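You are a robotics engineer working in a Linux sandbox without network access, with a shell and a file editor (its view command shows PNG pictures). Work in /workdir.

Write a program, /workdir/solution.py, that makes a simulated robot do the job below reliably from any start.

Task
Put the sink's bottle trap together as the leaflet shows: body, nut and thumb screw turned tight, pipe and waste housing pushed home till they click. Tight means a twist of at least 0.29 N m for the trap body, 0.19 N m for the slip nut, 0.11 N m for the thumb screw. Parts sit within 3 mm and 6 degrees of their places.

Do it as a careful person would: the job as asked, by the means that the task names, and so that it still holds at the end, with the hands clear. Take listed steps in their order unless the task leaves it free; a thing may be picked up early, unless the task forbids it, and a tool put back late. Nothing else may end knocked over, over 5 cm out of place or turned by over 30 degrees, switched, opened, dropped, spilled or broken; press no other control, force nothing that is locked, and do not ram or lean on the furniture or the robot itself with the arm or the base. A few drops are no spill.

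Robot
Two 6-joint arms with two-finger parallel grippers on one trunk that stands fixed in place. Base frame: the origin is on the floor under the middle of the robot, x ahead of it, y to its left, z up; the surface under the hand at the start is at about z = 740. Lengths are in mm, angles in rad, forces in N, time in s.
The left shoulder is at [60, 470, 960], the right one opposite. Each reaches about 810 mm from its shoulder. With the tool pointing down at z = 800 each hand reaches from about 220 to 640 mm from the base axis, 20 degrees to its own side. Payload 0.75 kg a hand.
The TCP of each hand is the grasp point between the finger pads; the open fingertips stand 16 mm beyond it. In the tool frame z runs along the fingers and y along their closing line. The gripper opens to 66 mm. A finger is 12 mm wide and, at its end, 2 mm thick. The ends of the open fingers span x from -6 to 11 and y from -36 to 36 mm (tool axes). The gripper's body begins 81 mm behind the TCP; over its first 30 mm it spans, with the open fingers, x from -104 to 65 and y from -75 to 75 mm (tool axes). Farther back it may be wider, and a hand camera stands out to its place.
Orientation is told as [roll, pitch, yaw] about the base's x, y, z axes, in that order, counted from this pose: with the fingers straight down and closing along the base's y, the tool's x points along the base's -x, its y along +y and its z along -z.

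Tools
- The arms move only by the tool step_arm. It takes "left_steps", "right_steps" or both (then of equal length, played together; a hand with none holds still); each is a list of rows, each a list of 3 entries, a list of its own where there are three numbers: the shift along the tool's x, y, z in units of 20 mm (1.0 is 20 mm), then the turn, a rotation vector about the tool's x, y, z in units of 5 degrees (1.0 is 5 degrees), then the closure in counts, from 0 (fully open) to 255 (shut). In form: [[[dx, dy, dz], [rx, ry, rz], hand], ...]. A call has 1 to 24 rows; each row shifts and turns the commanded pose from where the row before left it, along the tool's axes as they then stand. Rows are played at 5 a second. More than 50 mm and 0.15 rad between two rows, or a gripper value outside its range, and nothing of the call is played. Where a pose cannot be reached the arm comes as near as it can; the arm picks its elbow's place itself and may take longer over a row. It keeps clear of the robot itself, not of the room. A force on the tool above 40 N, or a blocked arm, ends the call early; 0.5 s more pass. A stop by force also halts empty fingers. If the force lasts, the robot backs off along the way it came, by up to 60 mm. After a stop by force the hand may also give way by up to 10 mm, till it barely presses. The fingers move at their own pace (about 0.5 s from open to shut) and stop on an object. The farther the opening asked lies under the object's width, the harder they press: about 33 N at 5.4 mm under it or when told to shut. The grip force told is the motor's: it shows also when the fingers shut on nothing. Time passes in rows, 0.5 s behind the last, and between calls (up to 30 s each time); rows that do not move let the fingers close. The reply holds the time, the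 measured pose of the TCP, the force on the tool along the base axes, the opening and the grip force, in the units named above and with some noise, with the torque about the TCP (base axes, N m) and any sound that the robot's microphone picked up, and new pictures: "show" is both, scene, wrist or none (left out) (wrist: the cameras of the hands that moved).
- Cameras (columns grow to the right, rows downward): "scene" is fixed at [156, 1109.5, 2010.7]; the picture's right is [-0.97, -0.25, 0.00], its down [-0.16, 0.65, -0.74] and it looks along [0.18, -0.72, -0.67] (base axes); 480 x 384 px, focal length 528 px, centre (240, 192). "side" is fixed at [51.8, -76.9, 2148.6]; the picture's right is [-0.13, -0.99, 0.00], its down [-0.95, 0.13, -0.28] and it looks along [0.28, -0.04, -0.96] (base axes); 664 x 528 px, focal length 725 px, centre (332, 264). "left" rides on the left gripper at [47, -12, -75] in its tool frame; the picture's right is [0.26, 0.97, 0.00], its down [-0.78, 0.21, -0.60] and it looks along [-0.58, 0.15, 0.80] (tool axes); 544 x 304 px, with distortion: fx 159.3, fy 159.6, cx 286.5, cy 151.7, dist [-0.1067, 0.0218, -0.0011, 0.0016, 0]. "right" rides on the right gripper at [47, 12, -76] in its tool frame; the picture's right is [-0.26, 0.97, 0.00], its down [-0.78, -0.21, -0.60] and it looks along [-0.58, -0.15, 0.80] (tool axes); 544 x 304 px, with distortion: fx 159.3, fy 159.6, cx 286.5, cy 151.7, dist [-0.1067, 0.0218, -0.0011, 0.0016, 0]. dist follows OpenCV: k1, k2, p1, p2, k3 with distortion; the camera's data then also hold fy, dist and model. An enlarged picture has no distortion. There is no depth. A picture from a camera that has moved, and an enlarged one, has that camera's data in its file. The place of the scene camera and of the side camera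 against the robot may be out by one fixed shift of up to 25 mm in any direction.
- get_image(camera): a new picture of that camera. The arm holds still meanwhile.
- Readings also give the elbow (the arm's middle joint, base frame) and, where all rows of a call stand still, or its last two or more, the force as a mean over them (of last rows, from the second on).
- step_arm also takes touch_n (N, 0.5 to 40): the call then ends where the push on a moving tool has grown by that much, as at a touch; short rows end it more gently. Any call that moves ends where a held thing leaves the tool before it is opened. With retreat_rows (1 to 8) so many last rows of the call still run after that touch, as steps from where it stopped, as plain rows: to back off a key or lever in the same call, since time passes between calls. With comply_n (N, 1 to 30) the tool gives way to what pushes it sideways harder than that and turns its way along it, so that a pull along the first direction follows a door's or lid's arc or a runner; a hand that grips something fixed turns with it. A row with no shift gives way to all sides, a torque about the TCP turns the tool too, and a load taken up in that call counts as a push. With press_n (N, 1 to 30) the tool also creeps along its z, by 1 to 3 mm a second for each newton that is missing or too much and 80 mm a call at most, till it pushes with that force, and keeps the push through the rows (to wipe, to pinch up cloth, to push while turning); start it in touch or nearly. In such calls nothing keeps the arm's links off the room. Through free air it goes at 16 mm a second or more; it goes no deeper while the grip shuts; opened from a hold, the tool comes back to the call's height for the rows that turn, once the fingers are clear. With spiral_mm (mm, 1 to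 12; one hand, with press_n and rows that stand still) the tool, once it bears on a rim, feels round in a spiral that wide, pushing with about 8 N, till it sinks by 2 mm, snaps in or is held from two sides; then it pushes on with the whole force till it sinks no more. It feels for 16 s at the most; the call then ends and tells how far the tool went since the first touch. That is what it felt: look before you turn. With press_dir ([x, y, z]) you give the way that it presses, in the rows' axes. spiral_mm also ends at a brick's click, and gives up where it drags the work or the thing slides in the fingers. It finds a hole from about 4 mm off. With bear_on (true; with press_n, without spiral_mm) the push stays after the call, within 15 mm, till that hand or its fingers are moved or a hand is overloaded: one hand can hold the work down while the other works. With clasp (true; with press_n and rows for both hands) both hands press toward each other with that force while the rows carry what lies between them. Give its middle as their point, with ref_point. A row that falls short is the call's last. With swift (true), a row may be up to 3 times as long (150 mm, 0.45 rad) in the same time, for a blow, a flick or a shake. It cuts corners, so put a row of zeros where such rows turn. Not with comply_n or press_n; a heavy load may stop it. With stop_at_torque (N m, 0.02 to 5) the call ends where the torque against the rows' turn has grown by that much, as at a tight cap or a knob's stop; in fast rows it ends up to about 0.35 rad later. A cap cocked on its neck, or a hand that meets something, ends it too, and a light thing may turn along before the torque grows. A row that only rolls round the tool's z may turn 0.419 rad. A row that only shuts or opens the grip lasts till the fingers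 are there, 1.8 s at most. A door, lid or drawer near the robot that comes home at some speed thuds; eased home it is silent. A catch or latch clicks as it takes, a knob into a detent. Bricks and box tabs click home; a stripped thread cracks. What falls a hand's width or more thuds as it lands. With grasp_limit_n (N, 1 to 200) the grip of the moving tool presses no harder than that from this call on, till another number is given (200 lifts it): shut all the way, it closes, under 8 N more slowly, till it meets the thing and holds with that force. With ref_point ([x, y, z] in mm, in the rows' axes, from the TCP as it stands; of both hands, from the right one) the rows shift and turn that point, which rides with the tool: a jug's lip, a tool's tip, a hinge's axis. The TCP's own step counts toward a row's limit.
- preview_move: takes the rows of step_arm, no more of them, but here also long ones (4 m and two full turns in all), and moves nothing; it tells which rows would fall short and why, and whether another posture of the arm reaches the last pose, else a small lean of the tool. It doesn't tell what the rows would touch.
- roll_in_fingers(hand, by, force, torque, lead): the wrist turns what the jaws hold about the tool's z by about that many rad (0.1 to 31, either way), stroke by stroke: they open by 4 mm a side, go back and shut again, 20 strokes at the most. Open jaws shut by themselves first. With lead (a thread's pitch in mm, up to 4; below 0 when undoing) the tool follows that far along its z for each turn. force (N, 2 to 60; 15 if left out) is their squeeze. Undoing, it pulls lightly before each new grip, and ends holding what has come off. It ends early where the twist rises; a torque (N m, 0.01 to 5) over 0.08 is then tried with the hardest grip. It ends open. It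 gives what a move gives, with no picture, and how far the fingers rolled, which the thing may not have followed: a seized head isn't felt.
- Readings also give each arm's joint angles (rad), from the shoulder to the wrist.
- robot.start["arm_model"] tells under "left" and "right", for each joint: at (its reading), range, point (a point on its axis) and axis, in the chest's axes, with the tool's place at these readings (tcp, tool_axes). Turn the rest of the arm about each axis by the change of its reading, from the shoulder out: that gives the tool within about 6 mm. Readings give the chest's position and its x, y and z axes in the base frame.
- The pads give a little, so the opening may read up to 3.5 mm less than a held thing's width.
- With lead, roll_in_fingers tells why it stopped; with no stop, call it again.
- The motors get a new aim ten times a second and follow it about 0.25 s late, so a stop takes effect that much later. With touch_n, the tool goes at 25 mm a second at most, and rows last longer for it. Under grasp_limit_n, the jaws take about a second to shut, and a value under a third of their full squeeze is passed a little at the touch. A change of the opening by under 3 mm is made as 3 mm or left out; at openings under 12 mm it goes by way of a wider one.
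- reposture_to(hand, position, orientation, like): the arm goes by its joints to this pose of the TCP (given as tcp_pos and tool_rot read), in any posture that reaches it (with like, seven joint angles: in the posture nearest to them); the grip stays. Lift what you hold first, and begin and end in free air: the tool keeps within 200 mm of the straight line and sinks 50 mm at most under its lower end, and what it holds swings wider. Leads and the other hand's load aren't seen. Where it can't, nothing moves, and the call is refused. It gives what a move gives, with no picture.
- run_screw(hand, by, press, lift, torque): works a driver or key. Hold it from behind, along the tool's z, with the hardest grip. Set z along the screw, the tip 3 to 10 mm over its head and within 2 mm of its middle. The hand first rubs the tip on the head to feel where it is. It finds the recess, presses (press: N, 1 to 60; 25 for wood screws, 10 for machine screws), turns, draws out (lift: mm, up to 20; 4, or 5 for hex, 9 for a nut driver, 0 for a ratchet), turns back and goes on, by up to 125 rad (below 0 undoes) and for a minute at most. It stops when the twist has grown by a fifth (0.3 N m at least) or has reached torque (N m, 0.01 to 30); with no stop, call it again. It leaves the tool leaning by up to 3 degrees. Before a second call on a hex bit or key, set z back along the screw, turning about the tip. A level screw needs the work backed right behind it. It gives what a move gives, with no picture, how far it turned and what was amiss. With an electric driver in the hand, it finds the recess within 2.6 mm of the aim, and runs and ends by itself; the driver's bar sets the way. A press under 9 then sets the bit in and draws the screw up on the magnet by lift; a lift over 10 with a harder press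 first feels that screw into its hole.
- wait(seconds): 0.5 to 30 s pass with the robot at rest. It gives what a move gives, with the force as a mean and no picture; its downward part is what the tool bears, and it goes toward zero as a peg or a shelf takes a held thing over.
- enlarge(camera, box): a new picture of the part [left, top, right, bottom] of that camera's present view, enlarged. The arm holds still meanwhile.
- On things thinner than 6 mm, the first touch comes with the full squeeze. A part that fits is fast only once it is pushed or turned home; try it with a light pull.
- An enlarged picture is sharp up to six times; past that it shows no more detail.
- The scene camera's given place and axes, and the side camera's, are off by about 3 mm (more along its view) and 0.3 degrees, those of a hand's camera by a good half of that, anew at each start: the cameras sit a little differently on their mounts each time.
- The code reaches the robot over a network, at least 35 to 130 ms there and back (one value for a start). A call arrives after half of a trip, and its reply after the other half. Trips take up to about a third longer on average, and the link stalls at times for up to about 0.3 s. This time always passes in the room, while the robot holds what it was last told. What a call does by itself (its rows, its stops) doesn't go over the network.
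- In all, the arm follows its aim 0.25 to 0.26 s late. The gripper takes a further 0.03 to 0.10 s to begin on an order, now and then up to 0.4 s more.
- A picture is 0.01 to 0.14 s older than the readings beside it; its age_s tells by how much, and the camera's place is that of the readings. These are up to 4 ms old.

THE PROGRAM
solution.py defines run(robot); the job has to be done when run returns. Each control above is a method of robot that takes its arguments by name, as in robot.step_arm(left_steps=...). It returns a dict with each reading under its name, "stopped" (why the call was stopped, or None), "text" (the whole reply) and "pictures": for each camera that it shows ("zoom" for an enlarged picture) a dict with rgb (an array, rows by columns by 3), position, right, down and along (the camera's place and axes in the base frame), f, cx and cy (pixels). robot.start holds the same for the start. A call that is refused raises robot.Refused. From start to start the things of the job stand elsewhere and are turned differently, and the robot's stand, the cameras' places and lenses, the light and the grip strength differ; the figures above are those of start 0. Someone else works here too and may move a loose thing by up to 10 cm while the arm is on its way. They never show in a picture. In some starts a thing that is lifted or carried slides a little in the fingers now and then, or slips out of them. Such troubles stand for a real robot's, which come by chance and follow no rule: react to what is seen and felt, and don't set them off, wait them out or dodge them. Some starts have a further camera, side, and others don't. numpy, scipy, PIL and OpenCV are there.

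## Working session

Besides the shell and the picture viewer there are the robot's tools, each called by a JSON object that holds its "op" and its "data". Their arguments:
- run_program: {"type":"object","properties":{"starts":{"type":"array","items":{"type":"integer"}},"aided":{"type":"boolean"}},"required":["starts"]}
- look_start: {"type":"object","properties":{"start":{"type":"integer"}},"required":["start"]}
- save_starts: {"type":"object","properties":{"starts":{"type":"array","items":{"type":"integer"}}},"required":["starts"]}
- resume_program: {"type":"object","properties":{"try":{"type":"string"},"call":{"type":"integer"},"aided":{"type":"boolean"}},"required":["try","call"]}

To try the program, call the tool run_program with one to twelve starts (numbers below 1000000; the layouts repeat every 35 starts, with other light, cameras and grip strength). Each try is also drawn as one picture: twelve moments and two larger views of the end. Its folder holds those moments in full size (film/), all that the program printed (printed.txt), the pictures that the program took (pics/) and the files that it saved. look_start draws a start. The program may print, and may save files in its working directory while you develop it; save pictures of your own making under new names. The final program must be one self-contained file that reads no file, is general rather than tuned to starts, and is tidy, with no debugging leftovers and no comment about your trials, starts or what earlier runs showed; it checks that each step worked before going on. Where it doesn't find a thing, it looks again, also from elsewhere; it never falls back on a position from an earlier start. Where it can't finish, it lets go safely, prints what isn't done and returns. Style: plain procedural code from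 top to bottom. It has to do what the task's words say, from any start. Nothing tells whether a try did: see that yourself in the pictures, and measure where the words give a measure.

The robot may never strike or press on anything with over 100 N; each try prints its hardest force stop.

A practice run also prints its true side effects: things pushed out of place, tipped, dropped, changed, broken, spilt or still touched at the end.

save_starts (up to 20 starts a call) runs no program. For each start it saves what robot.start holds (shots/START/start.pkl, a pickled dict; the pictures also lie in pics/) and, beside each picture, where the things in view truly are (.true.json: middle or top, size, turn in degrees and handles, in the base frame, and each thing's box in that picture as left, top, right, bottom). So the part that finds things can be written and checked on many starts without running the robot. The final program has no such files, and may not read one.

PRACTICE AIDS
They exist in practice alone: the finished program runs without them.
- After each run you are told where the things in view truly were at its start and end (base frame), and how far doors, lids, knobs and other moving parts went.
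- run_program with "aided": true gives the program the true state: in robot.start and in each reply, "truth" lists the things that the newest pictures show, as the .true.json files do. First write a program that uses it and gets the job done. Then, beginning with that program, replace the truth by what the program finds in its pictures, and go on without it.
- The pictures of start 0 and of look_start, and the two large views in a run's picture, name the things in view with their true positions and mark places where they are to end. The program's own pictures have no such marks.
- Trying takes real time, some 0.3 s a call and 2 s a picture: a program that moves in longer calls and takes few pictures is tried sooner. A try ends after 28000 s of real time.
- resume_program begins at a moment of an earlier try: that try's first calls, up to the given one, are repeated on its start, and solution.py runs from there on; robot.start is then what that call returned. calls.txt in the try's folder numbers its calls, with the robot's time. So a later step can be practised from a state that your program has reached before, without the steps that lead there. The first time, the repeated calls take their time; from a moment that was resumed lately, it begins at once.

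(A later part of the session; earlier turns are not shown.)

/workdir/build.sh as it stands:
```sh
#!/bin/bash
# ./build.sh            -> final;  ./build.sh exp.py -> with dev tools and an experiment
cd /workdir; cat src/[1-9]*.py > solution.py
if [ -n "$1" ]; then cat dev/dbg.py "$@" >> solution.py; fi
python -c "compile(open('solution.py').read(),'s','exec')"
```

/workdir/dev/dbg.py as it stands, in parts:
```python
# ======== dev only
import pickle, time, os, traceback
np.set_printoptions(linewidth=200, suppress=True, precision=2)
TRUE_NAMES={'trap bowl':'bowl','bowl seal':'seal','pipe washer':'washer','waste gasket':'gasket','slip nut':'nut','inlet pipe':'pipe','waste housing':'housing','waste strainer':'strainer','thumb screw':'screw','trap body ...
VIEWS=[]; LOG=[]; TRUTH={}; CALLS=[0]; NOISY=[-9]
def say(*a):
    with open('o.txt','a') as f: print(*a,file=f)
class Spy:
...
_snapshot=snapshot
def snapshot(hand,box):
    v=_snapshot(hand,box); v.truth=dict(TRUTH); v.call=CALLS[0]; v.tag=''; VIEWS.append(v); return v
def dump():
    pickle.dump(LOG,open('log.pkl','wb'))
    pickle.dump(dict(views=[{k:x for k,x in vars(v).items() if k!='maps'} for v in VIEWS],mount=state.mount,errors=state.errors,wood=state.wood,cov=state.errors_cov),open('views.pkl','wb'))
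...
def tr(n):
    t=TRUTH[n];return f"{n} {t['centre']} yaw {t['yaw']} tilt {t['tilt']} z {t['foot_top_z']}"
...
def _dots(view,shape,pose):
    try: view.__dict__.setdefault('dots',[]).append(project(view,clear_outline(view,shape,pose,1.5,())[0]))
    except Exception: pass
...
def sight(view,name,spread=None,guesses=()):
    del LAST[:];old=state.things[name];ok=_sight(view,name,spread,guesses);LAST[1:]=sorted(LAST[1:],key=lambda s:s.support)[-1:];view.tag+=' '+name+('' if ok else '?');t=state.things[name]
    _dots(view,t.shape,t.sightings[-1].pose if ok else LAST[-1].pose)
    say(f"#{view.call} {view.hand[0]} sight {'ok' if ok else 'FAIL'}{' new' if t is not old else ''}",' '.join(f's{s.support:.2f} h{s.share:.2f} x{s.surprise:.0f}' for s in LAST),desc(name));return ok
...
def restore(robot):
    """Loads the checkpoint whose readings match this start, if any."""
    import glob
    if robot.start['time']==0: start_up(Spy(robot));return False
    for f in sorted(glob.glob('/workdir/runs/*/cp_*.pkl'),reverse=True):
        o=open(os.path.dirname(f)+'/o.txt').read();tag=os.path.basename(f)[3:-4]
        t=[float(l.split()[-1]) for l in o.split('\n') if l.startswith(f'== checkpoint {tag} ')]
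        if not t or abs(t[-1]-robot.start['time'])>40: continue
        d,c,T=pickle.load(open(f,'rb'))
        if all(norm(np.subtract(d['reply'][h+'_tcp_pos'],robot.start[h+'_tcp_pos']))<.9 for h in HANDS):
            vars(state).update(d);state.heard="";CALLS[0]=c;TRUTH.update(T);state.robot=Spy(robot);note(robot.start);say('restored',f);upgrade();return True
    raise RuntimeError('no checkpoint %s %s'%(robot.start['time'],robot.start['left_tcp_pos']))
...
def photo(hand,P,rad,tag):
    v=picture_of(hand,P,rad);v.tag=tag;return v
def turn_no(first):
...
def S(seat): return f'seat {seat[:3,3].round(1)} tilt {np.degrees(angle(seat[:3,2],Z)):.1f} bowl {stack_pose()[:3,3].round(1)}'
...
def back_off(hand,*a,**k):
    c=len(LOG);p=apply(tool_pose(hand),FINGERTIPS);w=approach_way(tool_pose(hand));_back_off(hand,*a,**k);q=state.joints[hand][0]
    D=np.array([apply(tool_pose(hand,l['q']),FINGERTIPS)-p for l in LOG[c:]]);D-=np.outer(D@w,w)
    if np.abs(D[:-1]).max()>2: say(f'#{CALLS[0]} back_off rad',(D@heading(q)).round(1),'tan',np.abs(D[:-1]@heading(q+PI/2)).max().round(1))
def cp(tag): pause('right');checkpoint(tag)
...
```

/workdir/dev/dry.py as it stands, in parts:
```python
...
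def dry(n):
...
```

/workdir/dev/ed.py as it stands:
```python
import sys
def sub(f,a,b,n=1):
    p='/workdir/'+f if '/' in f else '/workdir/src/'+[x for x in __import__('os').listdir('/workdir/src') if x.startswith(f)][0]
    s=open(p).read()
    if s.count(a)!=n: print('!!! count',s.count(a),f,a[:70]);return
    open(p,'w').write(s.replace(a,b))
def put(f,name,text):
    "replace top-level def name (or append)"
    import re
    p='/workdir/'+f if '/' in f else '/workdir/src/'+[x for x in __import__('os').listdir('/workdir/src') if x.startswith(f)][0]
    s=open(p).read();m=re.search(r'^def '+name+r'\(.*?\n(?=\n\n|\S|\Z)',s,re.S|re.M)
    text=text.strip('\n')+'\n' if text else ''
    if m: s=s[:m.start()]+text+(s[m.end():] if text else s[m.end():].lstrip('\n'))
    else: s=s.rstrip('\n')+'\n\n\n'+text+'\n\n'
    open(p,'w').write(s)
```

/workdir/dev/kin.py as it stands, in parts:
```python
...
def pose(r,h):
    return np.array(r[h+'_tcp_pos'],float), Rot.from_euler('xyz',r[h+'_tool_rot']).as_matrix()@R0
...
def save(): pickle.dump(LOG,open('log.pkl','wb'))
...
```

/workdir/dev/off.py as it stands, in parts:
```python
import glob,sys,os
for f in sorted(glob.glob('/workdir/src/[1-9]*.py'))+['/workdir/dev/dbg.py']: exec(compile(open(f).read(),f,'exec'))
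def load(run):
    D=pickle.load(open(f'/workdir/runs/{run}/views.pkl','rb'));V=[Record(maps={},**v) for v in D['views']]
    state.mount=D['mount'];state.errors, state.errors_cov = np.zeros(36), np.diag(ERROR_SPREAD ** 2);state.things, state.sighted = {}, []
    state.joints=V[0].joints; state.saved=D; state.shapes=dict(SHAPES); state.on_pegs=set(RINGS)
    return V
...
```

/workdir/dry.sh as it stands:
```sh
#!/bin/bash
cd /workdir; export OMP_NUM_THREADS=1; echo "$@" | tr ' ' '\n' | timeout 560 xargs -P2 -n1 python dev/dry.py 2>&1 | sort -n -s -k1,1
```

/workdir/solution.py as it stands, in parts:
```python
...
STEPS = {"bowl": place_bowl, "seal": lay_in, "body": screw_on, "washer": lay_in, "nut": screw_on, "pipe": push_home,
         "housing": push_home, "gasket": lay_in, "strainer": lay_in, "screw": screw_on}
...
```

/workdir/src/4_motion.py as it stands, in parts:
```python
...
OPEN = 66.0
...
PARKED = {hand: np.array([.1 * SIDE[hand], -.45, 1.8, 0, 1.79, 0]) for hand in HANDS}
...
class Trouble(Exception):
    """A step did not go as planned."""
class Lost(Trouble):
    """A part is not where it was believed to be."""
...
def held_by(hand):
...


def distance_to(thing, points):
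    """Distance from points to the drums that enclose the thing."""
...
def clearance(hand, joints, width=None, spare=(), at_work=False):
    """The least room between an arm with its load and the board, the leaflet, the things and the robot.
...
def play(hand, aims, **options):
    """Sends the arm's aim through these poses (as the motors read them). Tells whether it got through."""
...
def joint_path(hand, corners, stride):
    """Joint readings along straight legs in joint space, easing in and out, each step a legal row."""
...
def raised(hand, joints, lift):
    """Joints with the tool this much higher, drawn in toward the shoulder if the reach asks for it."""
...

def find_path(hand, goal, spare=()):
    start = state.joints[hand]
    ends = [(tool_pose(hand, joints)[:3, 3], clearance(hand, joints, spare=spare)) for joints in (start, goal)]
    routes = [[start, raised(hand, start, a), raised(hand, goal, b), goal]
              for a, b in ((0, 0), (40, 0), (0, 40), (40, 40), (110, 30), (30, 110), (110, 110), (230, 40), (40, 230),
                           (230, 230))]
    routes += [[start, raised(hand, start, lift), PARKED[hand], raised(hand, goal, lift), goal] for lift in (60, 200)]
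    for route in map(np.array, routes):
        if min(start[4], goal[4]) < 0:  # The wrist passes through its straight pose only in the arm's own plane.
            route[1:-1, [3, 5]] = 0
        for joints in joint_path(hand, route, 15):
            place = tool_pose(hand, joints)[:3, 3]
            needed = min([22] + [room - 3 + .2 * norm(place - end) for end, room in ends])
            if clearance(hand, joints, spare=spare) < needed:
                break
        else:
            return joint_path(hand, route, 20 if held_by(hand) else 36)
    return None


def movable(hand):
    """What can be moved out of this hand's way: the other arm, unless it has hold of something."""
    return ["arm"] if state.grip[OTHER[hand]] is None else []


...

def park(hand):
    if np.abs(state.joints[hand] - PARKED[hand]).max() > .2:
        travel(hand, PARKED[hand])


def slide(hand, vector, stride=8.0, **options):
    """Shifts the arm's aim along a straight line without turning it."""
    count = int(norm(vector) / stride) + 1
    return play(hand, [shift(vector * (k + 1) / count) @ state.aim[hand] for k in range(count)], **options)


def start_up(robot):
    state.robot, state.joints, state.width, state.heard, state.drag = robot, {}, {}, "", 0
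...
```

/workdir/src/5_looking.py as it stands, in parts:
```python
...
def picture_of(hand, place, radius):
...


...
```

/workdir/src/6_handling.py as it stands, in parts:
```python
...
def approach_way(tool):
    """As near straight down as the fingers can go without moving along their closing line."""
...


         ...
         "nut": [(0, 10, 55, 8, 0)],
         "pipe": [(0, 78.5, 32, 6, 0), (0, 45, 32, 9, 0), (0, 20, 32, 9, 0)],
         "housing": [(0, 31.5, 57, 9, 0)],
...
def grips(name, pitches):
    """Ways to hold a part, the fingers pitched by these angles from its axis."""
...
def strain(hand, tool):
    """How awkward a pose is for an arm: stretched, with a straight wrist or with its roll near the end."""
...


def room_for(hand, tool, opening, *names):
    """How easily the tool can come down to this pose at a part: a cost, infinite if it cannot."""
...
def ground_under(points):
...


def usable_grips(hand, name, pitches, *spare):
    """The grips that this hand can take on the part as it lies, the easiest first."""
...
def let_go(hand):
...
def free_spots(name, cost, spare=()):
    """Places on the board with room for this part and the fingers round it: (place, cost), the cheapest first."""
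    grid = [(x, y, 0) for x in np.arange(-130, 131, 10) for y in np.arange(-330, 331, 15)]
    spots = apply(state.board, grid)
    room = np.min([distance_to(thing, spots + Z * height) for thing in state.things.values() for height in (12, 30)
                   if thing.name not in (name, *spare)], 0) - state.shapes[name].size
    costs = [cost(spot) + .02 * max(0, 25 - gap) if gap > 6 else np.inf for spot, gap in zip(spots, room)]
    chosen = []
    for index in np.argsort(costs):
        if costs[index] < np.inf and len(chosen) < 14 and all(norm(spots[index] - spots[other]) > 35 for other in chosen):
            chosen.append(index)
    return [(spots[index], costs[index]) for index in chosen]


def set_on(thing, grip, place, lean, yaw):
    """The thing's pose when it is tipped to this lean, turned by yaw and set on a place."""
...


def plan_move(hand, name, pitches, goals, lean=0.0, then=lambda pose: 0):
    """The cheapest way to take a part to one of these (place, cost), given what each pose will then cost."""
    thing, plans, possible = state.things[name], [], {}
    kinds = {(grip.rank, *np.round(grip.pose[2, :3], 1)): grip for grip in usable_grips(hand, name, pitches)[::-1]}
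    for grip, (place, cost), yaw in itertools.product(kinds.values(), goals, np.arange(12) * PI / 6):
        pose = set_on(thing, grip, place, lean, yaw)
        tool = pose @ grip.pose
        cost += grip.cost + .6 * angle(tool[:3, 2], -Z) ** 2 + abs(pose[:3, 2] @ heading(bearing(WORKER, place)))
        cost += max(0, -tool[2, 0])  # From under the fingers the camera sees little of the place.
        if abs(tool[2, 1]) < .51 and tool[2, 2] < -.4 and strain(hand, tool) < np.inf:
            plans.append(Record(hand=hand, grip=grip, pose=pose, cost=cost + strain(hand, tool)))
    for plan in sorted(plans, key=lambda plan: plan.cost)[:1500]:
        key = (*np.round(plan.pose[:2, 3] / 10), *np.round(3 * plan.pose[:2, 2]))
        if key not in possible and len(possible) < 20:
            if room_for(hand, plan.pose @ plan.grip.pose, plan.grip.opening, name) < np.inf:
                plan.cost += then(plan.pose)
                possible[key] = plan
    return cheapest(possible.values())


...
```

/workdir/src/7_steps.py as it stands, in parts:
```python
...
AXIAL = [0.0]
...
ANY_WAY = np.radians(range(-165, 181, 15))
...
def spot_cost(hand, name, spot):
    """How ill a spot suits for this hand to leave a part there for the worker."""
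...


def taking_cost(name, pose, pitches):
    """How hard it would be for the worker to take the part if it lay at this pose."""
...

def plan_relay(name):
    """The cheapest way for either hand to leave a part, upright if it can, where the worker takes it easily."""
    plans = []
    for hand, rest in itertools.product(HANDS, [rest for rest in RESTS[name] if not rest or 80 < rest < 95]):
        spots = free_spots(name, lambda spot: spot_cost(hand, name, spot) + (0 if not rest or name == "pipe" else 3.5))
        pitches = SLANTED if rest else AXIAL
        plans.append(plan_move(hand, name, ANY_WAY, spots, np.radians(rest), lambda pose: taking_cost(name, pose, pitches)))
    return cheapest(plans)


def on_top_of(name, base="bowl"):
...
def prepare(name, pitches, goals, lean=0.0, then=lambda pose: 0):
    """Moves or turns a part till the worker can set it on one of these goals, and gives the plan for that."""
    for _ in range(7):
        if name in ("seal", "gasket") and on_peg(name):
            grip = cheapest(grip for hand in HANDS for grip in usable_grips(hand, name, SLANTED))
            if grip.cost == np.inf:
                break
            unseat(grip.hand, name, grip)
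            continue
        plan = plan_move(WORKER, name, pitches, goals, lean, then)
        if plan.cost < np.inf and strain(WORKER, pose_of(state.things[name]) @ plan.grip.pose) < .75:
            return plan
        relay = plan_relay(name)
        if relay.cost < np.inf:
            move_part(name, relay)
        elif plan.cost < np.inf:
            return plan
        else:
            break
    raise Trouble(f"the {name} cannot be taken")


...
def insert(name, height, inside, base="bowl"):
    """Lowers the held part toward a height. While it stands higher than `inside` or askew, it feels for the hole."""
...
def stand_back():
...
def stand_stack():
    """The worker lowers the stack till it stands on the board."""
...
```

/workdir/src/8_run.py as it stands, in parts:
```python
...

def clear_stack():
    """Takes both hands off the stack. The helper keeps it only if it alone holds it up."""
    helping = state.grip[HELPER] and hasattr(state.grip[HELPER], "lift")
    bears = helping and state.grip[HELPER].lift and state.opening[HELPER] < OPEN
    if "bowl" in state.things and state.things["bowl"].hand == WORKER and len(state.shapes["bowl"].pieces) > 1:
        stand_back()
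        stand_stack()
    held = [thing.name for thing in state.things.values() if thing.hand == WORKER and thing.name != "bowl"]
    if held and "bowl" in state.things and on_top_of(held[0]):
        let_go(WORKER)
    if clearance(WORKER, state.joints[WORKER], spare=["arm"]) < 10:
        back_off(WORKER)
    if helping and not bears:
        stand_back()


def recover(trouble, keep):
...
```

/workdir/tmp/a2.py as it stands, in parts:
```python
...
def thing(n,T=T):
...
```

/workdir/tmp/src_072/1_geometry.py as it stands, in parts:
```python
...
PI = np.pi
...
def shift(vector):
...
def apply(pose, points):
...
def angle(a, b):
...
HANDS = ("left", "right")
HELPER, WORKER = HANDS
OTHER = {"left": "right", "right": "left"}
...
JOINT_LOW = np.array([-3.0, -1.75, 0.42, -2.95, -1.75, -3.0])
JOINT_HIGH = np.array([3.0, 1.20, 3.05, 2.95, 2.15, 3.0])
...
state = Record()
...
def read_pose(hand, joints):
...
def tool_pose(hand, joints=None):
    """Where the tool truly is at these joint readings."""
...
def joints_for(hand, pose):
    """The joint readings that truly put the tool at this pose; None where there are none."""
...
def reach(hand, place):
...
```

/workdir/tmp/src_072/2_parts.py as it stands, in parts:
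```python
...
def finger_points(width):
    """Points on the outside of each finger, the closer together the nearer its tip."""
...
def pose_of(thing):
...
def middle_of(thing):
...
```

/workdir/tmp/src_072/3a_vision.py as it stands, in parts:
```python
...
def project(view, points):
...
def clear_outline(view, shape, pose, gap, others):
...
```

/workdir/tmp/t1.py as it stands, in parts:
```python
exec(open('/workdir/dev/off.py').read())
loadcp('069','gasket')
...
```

```bash
cd /workdir && python - <<'E'
import sys;sys.path.insert(0,'dev')
from ed import *
put('4','find_path','''
def routes(hand, start, goal):
    """Ways for the joints to go, from the most direct to ever wider detours."""
    for a, b in ((0, 0), (40, 0), (0, 40), (40, 40), (110, 30), (30, 110), (110, 110), (230, 40), (40, 230), (230, 230)):
        yield [start, raised(hand, start, a), raised(hand, goal, b), goal]
    for lift in (60, 200):
        yield [start, raised(hand, start, lift), PARKED[hand], raised(hand, goal, lift), goal]
    chance = np.random.default_rng(0)
    for spread in np.linspace(.03, .25, 150):
        a, b = (raised(hand, end, chance.uniform(20, 200)) + chance.normal(0, spread, 6) for end in (start, goal))
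        middle = (raised(hand, (a + b) / 2, chance.uniform(0, 200)) + spread * 4 * PARKED[hand]) / (1 + spread * 4)
        yield [start, *np.clip([a, middle, b], JOINT_LOW, JOINT_HIGH), goal]


def find_path(hand, goal):
    start = state.joints[hand]
    ends = [(tool_pose(hand, joints)[:3, 3], clearance(hand, joints)) for joints in (start, goal)]
    for route in map(np.array, routes(hand, start, goal)):
        if route[:, 4].min() < .1:  # The wrist passes through its straight pose only in the arm's own plane.
            route[1:-1, [3, 5]] = 0
        for joints in joint_path(hand, route, 15):
            place = tool_pose(hand, joints)[:3, 3]
            if clearance(hand, joints) < min([22] + [room - 3 + .2 * norm(place - end) for end, room in ends]):
                break
        else:
            return joint_path(hand, route, 20 if held_by(hand) else 36)
    raise Trouble(f"the {hand} arm has no free way")
''')
put('4','travel','''
def follow(hand, path):
    aims = [read_pose(hand, joints) for joints in path]
    if not play(hand, [read_pose(hand, state.joints[hand])] + aims + aims[-1:]):
        raise Trouble(f"the {hand} arm was stopped: {state.reply['stopped']}")
''')
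put('4','park','''
def park(hand):
    if np.abs(state.joints[hand] - PARKED[hand]).max() > .2:
        follow(hand, find_path(hand, PARKED[hand]))


def travel(hand, goal):
    """Takes an arm to these joints through free air. The other one makes way unless it has hold of something."""
    if movable(hand):
        park(OTHER[hand])
    follow(hand, find_path(hand, goal))
''')
sub('7','def plan_relay(name):','def plan_relay(name, lying_cost):')
sub('7','(0 if not rest or name == "pipe" else 3.5)','(lying_cost if rest else 0)')
sub('7','''    for _ in range(7):
        if name in ("seal"''','''    for moves in range(7):
        if name in ("seal"''')
sub('7','relay = plan_relay(name)','relay = plan_relay(name, 0 if name == "pipe" else 3.5 + 6 * moves)')
sub('7','plan.grip.pose) < .75:','plan.grip.pose) < .75 + .2 * moves:')
E
./dry.sh 0 6 10 14 15 16| sed 's/\[h[^]]*\] //g'
```

```text
0  bowR0> @[ 347. -146.] r432/680 c0.0 seaR11 bodL31> bodR0 wasL0> wasR0 nutL15> nutR0 pipR22 houR0 gasR10 strR0 scrR35 scrR0 OK 26s
6  gasR10> bowR0> @[ 405. -166.] r460/723 c0.4 seaL11> seaR0 bodL34> bodR0 wasL0> wasR0 nutL0> nutR0 pipR26(2.0) houR0 gasR0 strR0 scrR35(2.3) scrR0 OK 30s
10  strR0> scrR0_ bowR30> bowR0> @[ 368. -175.] r426/715 c0.0 seaL11> seaR0 bodL1_ bodL1_ bodL1_ bodL1_ bodL1_ bodL1_ bodL1_ TROUBLE the body cannot be taken screw_on>fetch>prepare 72s
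14  gasR10> bowR30> @[ 323. -109.] r447/636 c0.1 seaL10> seaR0 bodL31> bodR0 wasL0> wasR0 nutL0> nutR0 pipR32 houR0 gasR0 strR0 scrR29 scrR0 OK 26s
15  gasR10> bowR30> @[ 378. -149.] r452/696 c0.3 seaL11> seaR0 bodL20(2.0)_ bodR31> bodR0 wasL15> wasR0 nutL15> nutR0 TROUBLE the pipe cannot be taken push_home>put_on>fetch>prepare 30s
16  bowR30> @[ 342. -210.] r383/736 c0.9 seaL11> seaR0 bodR46> bodR0 wasL15> wasR0 nutL15> nutR0 pipL21(1.7)_ pipR32 houR30> houR0 gasR10 strR0 scrR47(1.8) scrR0 OK 32s
```

```bash
cd /workdir && cat > tmp/t2.py <<'E'
import sys;A=sys.argv[1:];sys.argv=sys.argv[:1];exec(open('/workdir/dev/dry.py').read())
from collections import Counter
def why(name,h):
    t=state.things[name];C=Counter()
    for g in grips(name,ANY_WAY):
        tool=pose_of(t)@g.pose;path=[shift(-k*approach_way(tool))@tool for k in(0,20,42)];J=[joints_for(h,p) for p in path]
        if any(j is None for j in J): C['ik']+=1;continue
        if max(strain(h,p) for p in path)==np.inf: C['strain q5 %.1f q3 %.1f'%(min(j[4] for j in J),min(j[2] for j in J))]+=1;continue
        f=apply(tool,np.vstack(finger_points(g.width+2)+finger_points(g.opening)));lift=max(0,(ground_under(f)-f[:,2]).max()+1.5)
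        if lift>=1.5+g.bite/3: C['ground']+=1;continue
        if distance_to(t,f+lift*Z).min()<=0: C['self']+=1;continue
        if room_for(h,tool,g.opening,name)==np.inf: C['room']+=1;continue
        C['ok r%d p%d'%(g.rank,np.degrees(np.arccos(-g.pose[2,2])).round())]+=1
    print(h,round(reach(h,middle_of(t))),dict(C))
_mp=move_part;cnt=[]
def move_part(n,p):
    if n==A[1]:
        cnt.append(1)
        if len(cnt)>1: raise Trouble('x')
    _mp(n,p)
dry(int(A[0]));P=pose_of(state.things[A[1]]);print(middle_of(state.things[A[1]]),(P[:3,2]*100))
for h in HANDS: why(A[1],h)
E
export OMP_NUM_THREADS=1; (python tmp/t2.py 10 body | cut -c1-700 > tmp/d1.txt &) ; python tmp/t2.py 15 pipe | tail -3| cut -c1-700; tail -3 tmp/d1.txt
```

```text
[644. -23. 770.] [-78.  63.   5.]
left 764 {'ik': 240, 'self': 1, 'strain q5 0.3 q3 1.0': 2, 'strain q5 0.4 q3 1.0': 2, 'strain q5 0.6 q3 0.7': 1}
right 735 {'ik': 246}
[368.  50. 781.] [ 24. -97.  -2.]
left 521 {'self': 49, 'strain q5 0.3 q3 1.8': 4, 'strain q5 0.4 q3 1.6': 2, 'ok r0 p90': 6, 'ik': 100, 'strain q5 0.7 q3 1.5': 1, 'strain q5 1.6 q3 0.7': 1, 'strain q5 0.3 q3 1.9': 2, 'ok r0 p75': 2, 'room': 3, 'strain q5 0.4 q3 2.0': 2, 'strain q5 0.4 q3 1.9': 2, 'ok r1 p105': 9, 'ok r1 p90': 8, 'ok r1 p75': 6, 'ok r1 p60': 4, 'strain q5 1.7 q3 0.8': 1, 'strain q5 0.3 q3 2.0': 2, 'strain q5 0.9 q3 1.6': 1, 'strain q5 1.8 q3 0.5': 1, 'ok r1 p120': 4, 'ok r1 p135': 4, 'ok r1 p150': 2, 'ok r2 p91': 6, 'ok r2 p77': 2, 'ground': 15, 'strain q5 0.4 q3 1.7': 2, 'strain q5 0.4 q3 1.8': 2, 'strain q5 1.0 q3 1.6': 1, 'ok r2 p104': 2, 'ok r2 p105': 2, 'ok r2 p106': 2}
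right 604 {'ik': 147, 'ok r0 p90': 6, 'ok r0 p75': 6, 'ok r0 p60': 4, 'ok r0 p45': 8, 'ok r0 p30': 2, 'self': 35, 'strain q5 0.4 q3 1.5': 2, 'room': 4, 'strain q5 0.3 q3 1.6': 2, 'strain q5 0.4 q3 1.7': 1, 'ok r1 p75': 6, 'ok r1 p60': 4, 'ok r1 p90': 4, 'ok r1 p45': 2, 'strain q5 0.3 q3 1.5': 2, 'strain q5 1.2 q3 0.5': 3, 'ground': 7, 'strain q5 0.4 q3 1.4': 2, 'strain q5 0.3 q3 1.4': 2, 'strain q5 1.3 q3 0.5': 1}
```

```bash
cd /workdir && python - <<'E'
import sys;sys.path.insert(0,'dev')
from ed import *
sub('6','"pipe": [(0, 78.5, 32, 6, 0), (0, 45, 32, 9, 0), (0, 20, 32, 9, 0)]','"pipe": [(0, 45, 32, 9, 0), (0, 80, 32, 5, 0), (0, 10, 32, 7, 0)]')
sub('6','len(chosen) < 14','len(chosen) < 25')
sub('6','[:1500]:','[:4000]:')
E
grep -h "PICK pipe" runs/06*/o.txt; ./dry.sh 10 15 | sed 's/\[h[^]]*\] //g'
```

```text
#824 PICK pipe right w 32 wall 0 tilt 18 slant -0.00 cost 0.79
#886 PICK pipe right w 32 wall 0 tilt 33 slant 0.00 cost 0.99
10  strR0> scrR0_ bowR30> bowR0> @[ 368. -175.] r426/715 c0.0 seaL11> seaR0 bodL1_ bodL1_ bodL1_ bodL1_ bodL1_ bodL1_ bodL1_ TROUBLE the body cannot be taken screw_on>fetch>prepare 81s
15  gasR10> bowR30> @[ 378. -149.] r452/696 c0.3 seaL11> seaR0 bodL20(2.0)_ bodR31> bodR0 wasL15> wasR0 nutL15> nutR0 pipL42(2.0)> pipR0 houR0 gasR0 strR0 scrR25 scrR0 OK 40s
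```

```bash
cd /workdir && cat >> tmp/t2.py <<'E'
name=A[1];t=state.things[name];h=WORKER
spots=free_spots(name,lambda s:spot_cost(h,name,s));print([(*s[:2].round().astype(int).tolist(),round(float(c),1)) for s,c in spots][:25:2])
C=Counter()
kinds = {(grip.rank, *np.round(grip.pose[2, :3], 1)): grip for grip in usable_grips(h, name, ANY_WAY)[::-1]}
for grip,(place,cost),yaw in itertools.product(kinds.values(),spots,np.arange(12)*PI/6):
    pose=set_on(t,grip,place,0,yaw);tool=pose@grip.pose
    if not(abs(tool[2,1])<.51 and tool[2,2]<-.4): continue
    if strain(h,tool)==np.inf: C['strain']+=1;continue
    if room_for(h,tool,grip.opening,name)==np.inf: C['room']+=1;continue
    C['ok']+=1
print(C,plan_move(h,name,ANY_WAY,spots,0).cost,plan_move(h,name,ANY_WAY,spots,0,lambda p:taking_cost(name,p,AXIAL)).cost)
E
export OMP_NUM_THREADS=1; python tmp/t2.py 10 body | tail -2| cut -c1-700
```

```text
[(368, 50, 2.8), (528, -70, 3.7), (388, 80, 4.7), (528, -25, 5.4), (368, 110, 5.7), (508, 5, 5.9), (408, 110, 7.2), (468, 80, 7.9), (588, -25, 8.4), (448, 110, 9.0), (548, 50, 10.3), (588, 20, 11.1), (628, -10, 12.1)]
Counter({'strain': 2245, 'ok': 310, 'room': 145}) 4.4070483285959225 inf
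```

```bash
cd /workdir && ls shots/10/pics; python - <<'E'
from PIL import Image
import os
ims=[Image.open(f'shots/{n}/pics/000_side.png' if os.path.exists(f'shots/{n}/pics/000_side.png') else f'shots/{n}/pics/000_scene.png').resize((400,320)) for n in (10,15,0)]
m=Image.new('RGB',(1200,320))
for i,x in enumerate(ims): m.paste(x,(400*i,0))
m.save('tmp/m2.png')
E
```

```text
000_left.json
000_left.png
000_left.true.json
000_right.json
000_right.png
000_right.true.json
000_scene.json
000_scene.png
000_scene.true.json
000_side.json
000_side.png
000_side.true.json
```

View /workdir/tmp/m2.png

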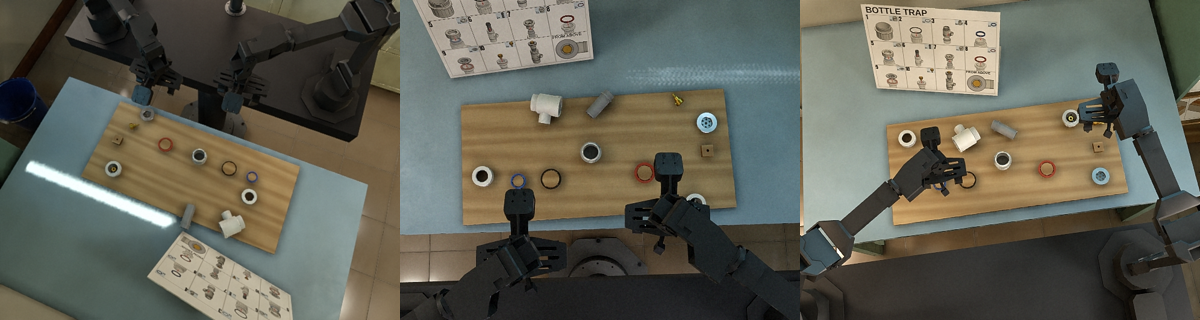

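```bash
cd /workdir; python - <<'E'
import sys;sys.path.insert(0,'dev')
from ed import *
put('6','free_spots','''
def room_round(points, spare):
    """The distance from each point to the nearest thing."""
    return np.min([distance_to(thing, points) for thing in state.things.values() if thing.name not in spare], 0)


def free_spots(name, cost, spare=()):
    """Places on the board with room for a part: (place, cost), the cheapest first."""
    spots = apply(state.board, [(x, y, 0) for x in np.arange(-130, 131, 10) for y in np.arange(-345, 346, 15)])
    costs = [cost(spot) + .02 * max(0, 65 - room) if room > 42 else np.inf
             for spot, room in zip(spots, room_round(spots + 12 * Z, (name, *spare)))]
    chosen = []
    for index in np.argsort(costs):
        if costs[index] < np.inf and len(chosen) < 20 and all(norm(spots[index] - spots[other]) > 35 for other in chosen):
            chosen.append(index)
    return [(spots[index], costs[index]) for index in chosen]
''')
sub('6','''            if room_for(hand, plan.pose @ plan.grip.pose, plan.grip.opening, name) < np.inf:
                plan.cost += then(plan.pose)
''','''            gap = room_round(apply(plan.pose, thing.shape.hull), [name]).min() if len(goals) > 1 else 20
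            if gap > 10 and room_for(hand, plan.pose @ plan.grip.pose, plan.grip.opening, name) < np.inf:
                plan.cost += 10 / gap + then(plan.pose)
''')
E
./dry.sh 10 16 19 13 | sed 's/\[h[^]]*\] //g'
```

```text
10  strR0> scrR0_ bowL15> bowR0> @[ 368. -175.] r426/715 c0.0 seaL10> seaR0 bodL1_ bodR31> bodR0 wasL15> wasR0 nutL15> nutR0 pipL45> pipR0 houR15> houR0 gasR11 strR0 scrR35 scrR0 OK 50s
13  bowR0> @[ 323. -100.] r454/628 c0.2 seaR11 bodR29_ bodR31> bodR0 wasL0> wasR0 nutL0> nutR0 pipR18_ pipR32 houR0 gasR10 strR0 scrR35 scrR0 OK 42s
16  bowR30> @[ 342. -210.] r383/736 c0.9 seaL11> seaR0 bodR46> bodR0 wasL15> wasR0 nutL15> nutR0 pipL21(1.6)_ pipR32 houR30> houR0 gasR10 strR0 scrR47(1.8) scrR0 OK 35s
19  strR0> bowR45(1.6)> @[ 321. -203.] r374/721 c0.1 seaL11> seaR0 bodL31> bodR0 wasL0> wasR0 nutL15> nutR0 pipR36(2.1)_ pipR22 houR0 gasR11 strR0 scrR35 scrR0 OK 33s
```

```bash
cd /workdir && df -h . | tail -1; du -sh runs; ls runs/072_start0/pics | head -4; ls runs/015_start0/pics | sed -n '9,12p'; grep -n -m2 enlarge runs/072_start0/calls.txt runs/015_start0/calls.txt | cut -c1-150; du -sh runs/015_start0/*; python - <<'E'
import pickle
D=pickle.load(open('runs/072_start0/views.pkl','rb'));print([(v['call'],v['rgb'].shape) for v in D['views'][:3]])
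E
cat tmp/sv.py; ./dry.sh 0 >/dev/null; free -m | head -2
```

```text
/dev/vda        252G  2.9G   79G   4% /
1.3G	runs
1508_zoom.json
1508_zoom.png
1524_scene.json
1524_scene.png
005_zoom.json
005_zoom.png
007_zoom.json
007_zoom.png
runs/072_start0/calls.txt:4:4 9.4 s enlarge
runs/072_start0/calls.txt:6:6 11.5 s enlarge
runs/015_start0/calls.txt:4:4 9.4 s enlarge
runs/015_start0/calls.txt:6:6 11.5 s enlarge
4.0K	runs/015_start0/calls.txt
2.6M	runs/015_start0/cp_survey.pkl
2.3M	runs/015_start0/film
1.2M	runs/015_start0/film.png
8.0K	runs/015_start0/moves.txt
4.0K	runs/015_start0/o.txt
8.1M	runs/015_start0/pics
0	runs/015_start0/printed.txt
60K	runs/015_start0/solution.py
20M	runs/015_start0/views.pkl
[(1419, (307, 544, 3)), (1442, (307, 544, 3)), (1445, (307, 544, 3))]
import pickle,sys,re,os
from PIL import Image,ImageDraw
sys.path.insert(0,'/workdir/tmp')
from mont import mont
if os.path.exists('/workdir/tmp/m1.png'): os.remove('/workdir/tmp/m1.png')
V=pickle.load(open(sys.argv[1]+'/views.pkl','rb'))['views'];ims=[]
for i,v in enumerate(V):
    if re.search(sys.argv[2],f"#{v['call']} {v['tag']}"):
        im=Image.fromarray(v['rgb']);d=ImageDraw.Draw(im)
        if len(sys.argv)<6:
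            for u in v.get('dots',[]): d.point([tuple(x) for x in u],fill=(0,255,0))
        d.text((2,2),f"{v['call']} {v['hand'][0]} {v['tag']}",fill=(255,255,0));ims.append(im)
mont(ims,'/workdir/tmp/m1.png',int(sys.argv[3]),float(sys.argv[4]))
               total        used        free      shared  buff/cache   available
Mem:            3984         350        3591          13         264        3634
```

```bash
cd /workdir && python - <<'E'
import sys;sys.path.insert(0,'dev')
from ed import *
put('8','clear_stack','''
def clear_stack():
    """Takes both hands off the stack. The helper keeps it only if it holds it up."""
    held = [thing.name for thing in state.things.values() if thing.hand == WORKER]
    helper = None if held_by(HELPER) else state.grip[HELPER]
    bears = helper and helper.lift and state.opening[HELPER] < OPEN
    if len(held) > 1 and not bears:
        stand_back()
        stand_stack()
    if "bowl" in state.things and any(on_top_of(name) for name in held if name != "bowl"):
        let_go(WORKER)
    if clearance(WORKER, state.joints[WORKER], spare=["arm"]) < 10:
        back_off(WORKER)
    if helper and not bears:
        stand_back()
''')
sub('dev/dbg.py','''    v=_snapshot(hand,box); v.truth=dict(TRUTH); v.call=CALLS[0]; v.tag=''; VIEWS.append(v); return v''',
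'''    v=_snapshot(hand,box); v.truth=dict(TRUTH); v.call=CALLS[0]; v.tag=[]; v.dots=[]; os.makedirs('v',exist_ok=True); cv2.imwrite(f'v{v.call}.png',v.rgb[...,::-1])
    VIEWS.append(Record(**{k:x for k,x in vars(v).items() if k not in('rgb','maps')})); return v'''.replace("os.makedirs('v',exist_ok=True); ",""))
sub('dev/dbg.py',"view.tag+=' '+name+('' if ok else '?')","view.tag.append(name+('' if ok else '?'))")
sub('dev/dbg.py',"v=picture_of(hand,P,rad);v.tag=tag;return v","v=picture_of(hand,P,rad);v.tag.append(tag);return v")
sub('dev/dbg.py',"project(view,clear_outline(view,shape,pose,1.5,())[0]))","project(view,clear_outline(view,shape,pose,1.5,())[0]).astype(np.float32))")
sub('tmp/sv.py','''for i,v in enumerate(V):
''','''for i,v in enumerate(V):
    v['tag']=' '.join(v['tag'])
''')
sub('tmp/sv.py',"Image.fromarray(v['rgb'])","Image.open(f\"{sys.argv[1]}/v{v['call']}.png\")")
sub('dev/off.py',"V=[Record(maps={},**v) for v in D['views']]","V=[Record(maps={},**v) for v in D['views']]")
open('/workdir/dev/off.py','a').write('''
def view(run,call):
    d=glob.glob(f'/workdir/runs/{run}')[0];v=[v for v in pickle.load(open(d+'/views.pkl','rb'))['views'] if v['call']==call][0]
    return Record(maps={},rgb=cv2.imread(f'{d}/v{call}.png')[...,::-1].copy(),**v)
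''')
open('/workdir/dev/dbg.py','a').write('''
def tru(n): return tr(n) if n in TRUTH else n+' ?'
_recover=recover;NREC=[0]
def recover(trouble,keep):
    say(f'#{CALLS[0]} TROUBLE',trouble,'>'.join(f.name for f in traceback.extract_tb(trouble.__traceback__)[1:] if f.lineno<DEV_LINE))
    if TRUTH:
        for c in ('scene','side'):
            if c in state.lens: state.robot.get_image(camera=c)
        say('   T',*[tru(n) for n in {'bowl',getattr(trouble,'name','bowl'),list(STEPS)[len(state.done)]}])
    state.trouble=(getattr(trouble,'name',None),str(trouble));cp(f't{CALLS[0]}');state.trouble=None;dump();_recover(trouble,keep)
_seat_of=seat_of
def seat_of(name):
    s=_seat_of(name);say(f'#{CALLS[0]} SEAT',name,S(s));return s
_carry_out=carry_out
def carry_out(name):
    if name in state.done: return
    _carry_out(name);cp(name);dump()
    if name==LAST_STEP: raise Trouble('enough')
_survey=survey
def survey():
    if not hasattr(state,'board'): _survey();cp('survey')
    elif getattr(state,'trouble',None):
        n,t=state.trouble;state.trouble=None;_recover(Lost(n) if n else Trouble(t),1)
_put_down=put_down
def put_down(hand,name,pose):
    say(f'#{CALLS[0]} PUT {name} at',pose[:3,3].round(),'lean',np.degrees(angle(pose[:3,2],Z)).round());_put_down(hand,name,pose)
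_steady=steady
def steady(name):
    _steady(name);g=state.grip[HELPER];say(f'#{CALLS[0]} STEADY h {g.height} lift {g.lift} w {state.width[HELPER]}')
_start_up=start_up;_run=run;LAST_STEP=None
def start_up(robot): pass
def run(robot):
    try: restore(robot);_run(state.robot);say('END done',len(state.done),'t',state.reply['time'],'cpu',time.process_time().__round__())
    except Exception: say('EXC',traceback.format_exc()[-900:]);print('EXC')
    finally: dump()
''')
sub('dev/dbg.py',"if robot.start['time']==0: start_up(Spy(robot))","if robot.start['time']==0: _start_up(Spy(robot))")
sub('dev/dbg.py',"import pickle, time, os, traceback\n","import pickle, time, os, traceback, sys\nDEV_LINE=sys._getframe().f_lineno\n")
E
echo "" > dev/full.py; ./build.sh dev/full.py
cat > s.sh <<'E'
#!/bin/bash
# s.sh [n newest runs]: troubles of each
cd /workdir; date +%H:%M
for R in $(ls -d runs/* | tail -${1:-1}); do echo "$R: $(grep '^== checkpoint' $R/o.txt | grep -v ' t[0-9]* call' | tail -1 | cut -d' ' -f3-) $(grep '^END' $R/o.txt)"; grep -E "${G:-TROUBLE|EXC|!!|   T }" $R/o.txt | head -${N:-8} | cut -c1-${W:-200}; done
E
chmod +x s.sh
```

```text
(no output)
```

{"op": "run_program", "data": {"starts": [1,2,3,5,11,17], "aided": true}}

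```text
start 1: the program ran to its end; ended at 2316 s after 1754 calls; force stops 0; side effects: none; picture: runs/073_start1/film.png
truly, at the start (base frame, mm): trap bowl middle [395.0, -11.0, 773.0], turned -101.0 degrees; bowl seal middle [346.0, 114.0, 763.0], turned -90.0 degrees; pipe washer middle [346.0, 204.0, 765.0], turned -90.0 degrees; waste gasket middle [345.0, -146.0, 764.0], turned -90.0 degrees; waste strainer middle [298.0, -262.0, 758.0], turned -43.0 degrees; trap body middle [476.0, 81.0, 777.0], turned -164.0 degrees; slip nut middle [525.0, 258.0, 761.0], turned -66.0 degrees; inlet pipe middle [490.0, -58.0, 770.0], turned -14.0 degrees; waste housing middle [522.0, -251.0, 771.0], turned -111.0 degrees; thumb screw middle [475.0, -366.0, 764.0], turned -90.0 degrees; trap board middle [405.0, -17.0, 754.0], turned -90.0 degrees
truly, at the end (base frame, mm): trap bowl middle [408.0, -175.0, 773.0], turned -20.0 degrees; bowl seal middle [408.0, -173.0, 783.0], turned 25.0 degrees; pipe washer middle [408.0, -175.0, 864.0], turned -168.0 degrees; waste gasket middle [407.0, -174.0, 934.0], turned 23.0 degrees; waste strainer middle [408.0, -174.0, 932.0], turned 4.0 degrees; trap body middle [415.0, -184.0, 824.0], turned -54.0 degrees; slip nut middle [408.0, -175.0, 861.0], turned 101.0 degrees; inlet pipe middle [408.0, -175.0, 868.0], turned 87.0 degrees; waste housing middle [408.0, -175.0, 916.0], turned -79.0 degrees; thumb screw middle [408.0, -175.0, 933.0], turned 107.0 degrees

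start 2: the program ran to its end; ended at 1670 s after 992 calls; force stops 0; side effects: none; picture: runs/073_start2/film.png
truly, at the start (base frame, mm): trap bowl middle [432.0, -35.0, 773.0], turned 178.0 degrees; bowl seal middle [401.0, 68.0, 763.0], turned -90.0 degrees; pipe washer middle [402.0, 158.0, 765.0], turned -90.0 degrees; waste gasket middle [400.0, -192.0, 764.0], turned -90.0 degrees; waste strainer middle [406.0, -438.0, 758.0], turned -145.0 degrees; trap body middle [520.0, -118.0, 777.0], turned -107.0 degrees; slip nut middle [588.0, 216.0, 761.0], turned 115.0 degrees; inlet pipe middle [609.0, -261.0, 769.0], turned -84.0 degrees; waste housing middle [352.0, -348.0, 771.0], turned -160.0 degrees; thumb screw middle [491.0, -402.0, 764.0], turned 10.0 degrees; trap board middle [461.0, -62.0, 754.0], turned -90.0 degrees
truly, at the end (base frame, mm): trap bowl middle [410.0, -322.0, 780.0], turned 168.0 degrees; bowl seal middle [408.0, -332.0, 782.0], turned -18.0 degrees; pipe washer middle [400.0, 161.0, 765.0], turned -90.0 degrees; waste gasket middle [398.0, -189.0, 764.0], turned -90.0 degrees; waste strainer middle [404.0, -435.0, 758.0], turned -144.0 degrees; trap body middle [406.0, -381.0, 792.0], turned -9.0 degrees; slip nut middle [586.0, 219.0, 761.0], turned 115.0 degrees; inlet pipe middle [607.0, -258.0, 769.0], turned -83.0 degrees; waste housing middle [347.0, -345.0, 771.0], turned -160.0 degrees; thumb screw middle [490.0, -405.0, 764.0], turned 10.0 degrees
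At the body: the body does not go in.
At the body: the bowl is not where it was.
At the body: cannot find the bowl.
At the body: cannot find the bowl.
At the body: cannot find the bowl.
At the body: cannot find the bowl.
At the body: cannot find the bowl.
Gave up, as cannot find the bowl. Not fitted: body, washer, nut, pipe, housing, gasket, strainer, screw

start 3: the program ran to its end; ended at 2945 s after 2379 calls; force stops 1, the hardest at 68 N; side effects: none; picture: runs/073_start3/film.png
truly, at the start (base frame, mm): trap bowl middle [387.0, -116.0, 773.0], turned 67.0 degrees; bowl seal middle [388.0, 59.0, 763.0], turned -89.0 degrees; pipe washer middle [387.0, 149.0, 765.0], turned -89.0 degrees; waste gasket middle [391.0, -201.0, 764.0], turned -89.0 degrees; waste strainer middle [430.0, -298.0, 758.0], turned 47.0 degrees; trap body middle [570.0, 139.0, 777.0], turned 88.0 degrees; slip nut middle [393.0, 226.0, 761.0], turned 133.0 degrees; inlet pipe middle [560.0, -54.0, 770.0], turned 28.0 degrees; waste housing middle [336.0, -372.0, 771.0], turned -4.0 degrees; thumb screw middle [574.0, -357.0, 764.0], turned -168.0 degrees; trap board middle [450.0, -71.0, 754.0], turned -89.0 degrees
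truly, at the end (base frame, mm): trap bowl middle [343.0, -80.0, 773.0], turned 140.0 degrees; bowl seal middle [344.0, -80.0, 783.0], turned -91.0 degrees; pipe washer middle [342.0, -80.0, 864.0], turned 126.0 degrees; waste gasket middle [343.0, -80.0, 934.0], turned 30.0 degrees; waste strainer middle [343.0, -79.0, 932.0], turned 36.0 degrees; trap body middle [343.0, -92.0, 824.0], turned -91.0 degrees; slip nut middle [343.0, -80.0, 861.0], turned -60.0 degrees; inlet pipe middle [343.0, -80.0, 868.0], turned -76.0 degrees; waste housing middle [343.0, -80.0, 916.0], turned 40.0 degrees; thumb screw middle [343.0, -80.0, 933.0], turned 159.0 degrees
At the body: the bowl is not where it was.
At the washer: the washer is not where it was.
At the washer: the washer is not where it was.
At the nut: the nut does not go in.
At the screw: the block is not where it was.
At the screw: the block is not where it was.
At the screw: the block is not where it was.

start 5: the program ran to its end; ended at 1139 s after 836 calls; force stops 0; side effects: none; picture: runs/073_start5/film.png
truly, at the start (base frame, mm): trap bowl middle [432.0, -97.0, 773.0], turned 31.0 degrees; bowl seal middle [390.0, 67.0, 763.0], turned -89.0 degrees; pipe washer middle [388.0, 157.0, 765.0], turned -89.0 degrees; waste gasket middle [394.0, -193.0, 764.0], turned -89.0 degrees; waste strainer middle [498.0, -315.0, 758.0], turned 6.0 degrees; trap body middle [544.0, 114.0, 777.0], turned -104.0 degrees; slip nut middle [428.0, 293.0, 761.0], turned 155.0 degrees; inlet pipe middle [607.0, -169.0, 768.0], turned 100.0 degrees; waste housing middle [345.0, -380.0, 771.0], turned -132.0 degrees; thumb screw middle [318.0, -284.0, 764.0], turned 37.0 degrees; trap board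 middle [452.0, -62.0, 754.0], turned -89.0 degrees
truly, at the end (base frame, mm): trap bowl middle [327.0, -111.0, 773.0], turned -134.0 degrees; bowl seal middle [328.0, -111.0, 783.0], turned -9.0 degrees; pipe washer middle [388.0, 157.0, 765.0], turned -89.0 degrees; waste gasket middle [394.0, -193.0, 764.0], turned -89.0 degrees; waste strainer middle [498.0, -315.0, 758.0], turned 6.0 degrees; trap body middle [335.0, -119.0, 833.0], turned -44.0 degrees; slip nut middle [428.0, 293.0, 761.0], turned 155.0 degrees; inlet pipe middle [607.0, -169.0, 768.0], turned 100.0 degrees; waste housing middle [346.0, -380.0, 771.0], turned -132.0 degrees; thumb screw middle [314.0, -279.0, 764.0], turned 37.0 degrees; trap board middle [452.0, -62.0, 754.0], turned -89.0 degrees
At the body: the bowl is not where it was.
At the body: the bowl is not where it was.
At the body: the bowl is not where it was.
At the body: the bowl is not where it was.
At the body: the bowl is not where it was.
At the body: a part cannot be looked at closely.
EXC

start 11: the program ran to its end; ended at 1896 s after 1147 calls; force stops 0; side effects: none; picture: runs/073_start11/film.png
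truly, at the start (base frame, mm): trap bowl middle [406.0, -98.0, 773.0], turned -54.0 degrees; bowl seal middle [381.0, 30.0, 763.0], turned -89.0 degrees; pipe washer middle [379.0, 120.0, 765.0], turned -89.0 degrees; waste gasket middle [386.0, -230.0, 764.0], turned -89.0 degrees; waste strainer middle [512.0, -476.0, 758.0], turned 137.0 degrees; trap body middle [542.0, 94.0, 777.0], turned 70.0 degrees; slip nut middle [451.0, 233.0, 761.0], turned 110.0 degrees; inlet pipe middle [595.0, -273.0, 769.0], turned -81.0 degrees; waste housing middle [570.0, -351.0, 771.0], turned 81.0 degrees; thumb screw middle [393.0, -399.0, 764.0], turned 99.0 degrees; trap board middle [443.0, -99.0, 754.0], turned -89.0 degrees
truly, at the end (base frame, mm): trap bowl middle [483.0, -294.0, 773.0], turned 129.0 degrees; bowl seal middle [484.0, -294.0, 784.0], turned -60.0 degrees; pipe washer middle [379.0, 120.0, 765.0], turned -89.0 degrees; waste gasket middle [386.0, -230.0, 764.0], turned -89.0 degrees; waste strainer middle [512.0, -476.0, 758.0], turned 137.0 degrees; trap body middle [493.0, -288.0, 833.0], turned 34.0 degrees; slip nut middle [451.0, 233.0, 761.0], turned 110.0 degrees; inlet pipe middle [595.0, -273.0, 769.0], turned -81.0 degrees; waste housing middle [570.0, -351.0, 771.0], turned 81.0 degrees; thumb screw middle [401.0, -398.0, 764.0], turned 99.0 degrees
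At the body: the body does not go in.
At the body: the body does not go in.
At the body: cannot find the body.
At the body: cannot find the body.
At the body: cannot find the body.
At the body: cannot find the body.
At the body: cannot find the body.
Gave up, as cannot find the body. Not fitted: body, washer, nut, pipe, housing, gasket, strainer, screw

start 17: the program ran to its end; ended at 3411 s after 2717 calls; force stops 0; side effects: none; picture: runs/073_start17/film.png
truly, at the start (base frame, mm): trap bowl middle [390.0, -91.0, 773.0], turned 112.0 degrees; bowl seal middle [331.0, 13.0, 763.0], turned -91.0 degrees; pipe washer middle [332.0, 103.0, 765.0], turned -91.0 degrees; waste gasket middle [328.0, -247.0, 764.0], turned -91.0 degrees; waste strainer middle [297.0, -376.0, 758.0], turned 38.0 degrees; trap body middle [480.0, 104.0, 777.0], turned 69.0 degrees; slip nut middle [446.0, 242.0, 761.0], turned -94.0 degrees; inlet pipe middle [474.0, -206.0, 770.0], turned -156.0 degrees; waste housing middle [445.0, -397.0, 771.0], turned 91.0 degrees; thumb screw middle [352.0, -474.0, 764.0], turned 177.0 degrees; trap board middle [389.0, -118.0, 754.0], turned -91.0 degrees; trap leaflet middle [762.0, 41.0, 873.0], turned -102.0 degrees
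truly, at the end (base frame, mm): trap bowl middle [354.0, -80.0, 773.0], turned -29.0 degrees; bowl seal middle [354.0, -79.0, 783.0], turned -4.0 degrees; pipe washer middle [354.0, -81.0, 864.0], turned 4.0 degrees; waste gasket middle [354.0, -81.0, 934.0], turned 8.0 degrees; waste strainer middle [355.0, -81.0, 932.0], turned 64.0 degrees; trap body middle [353.0, -92.0, 824.0], turned -94.0 degrees; slip nut middle [354.0, -80.0, 861.0], turned -143.0 degrees; inlet pipe middle [354.0, -80.0, 868.0], turned -51.0 degrees; waste housing middle [354.0, -80.0, 916.0], turned 118.0 degrees; thumb screw middle [354.0, -80.0, 933.0], turned -179.0 degrees
At the seal: the seal is not where it was.
At the body: the bowl is not where it was.
At the body: the bowl is not where it was.
At the body: the left arm was stopped: None.
At the body: the left arm was stopped: None.
At the body: the bowl is not where it was.
At the body: the bowl is not where it was.
At the washer: the washer does not lie in its place.
At the washer: the washer does not lie in its place.
At the washer: the washer is not where it was.
At the pipe: the pipe is not where it was.
At the pipe: the pipe is not where it was.
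At the pipe: the pipe is not where it was.
```

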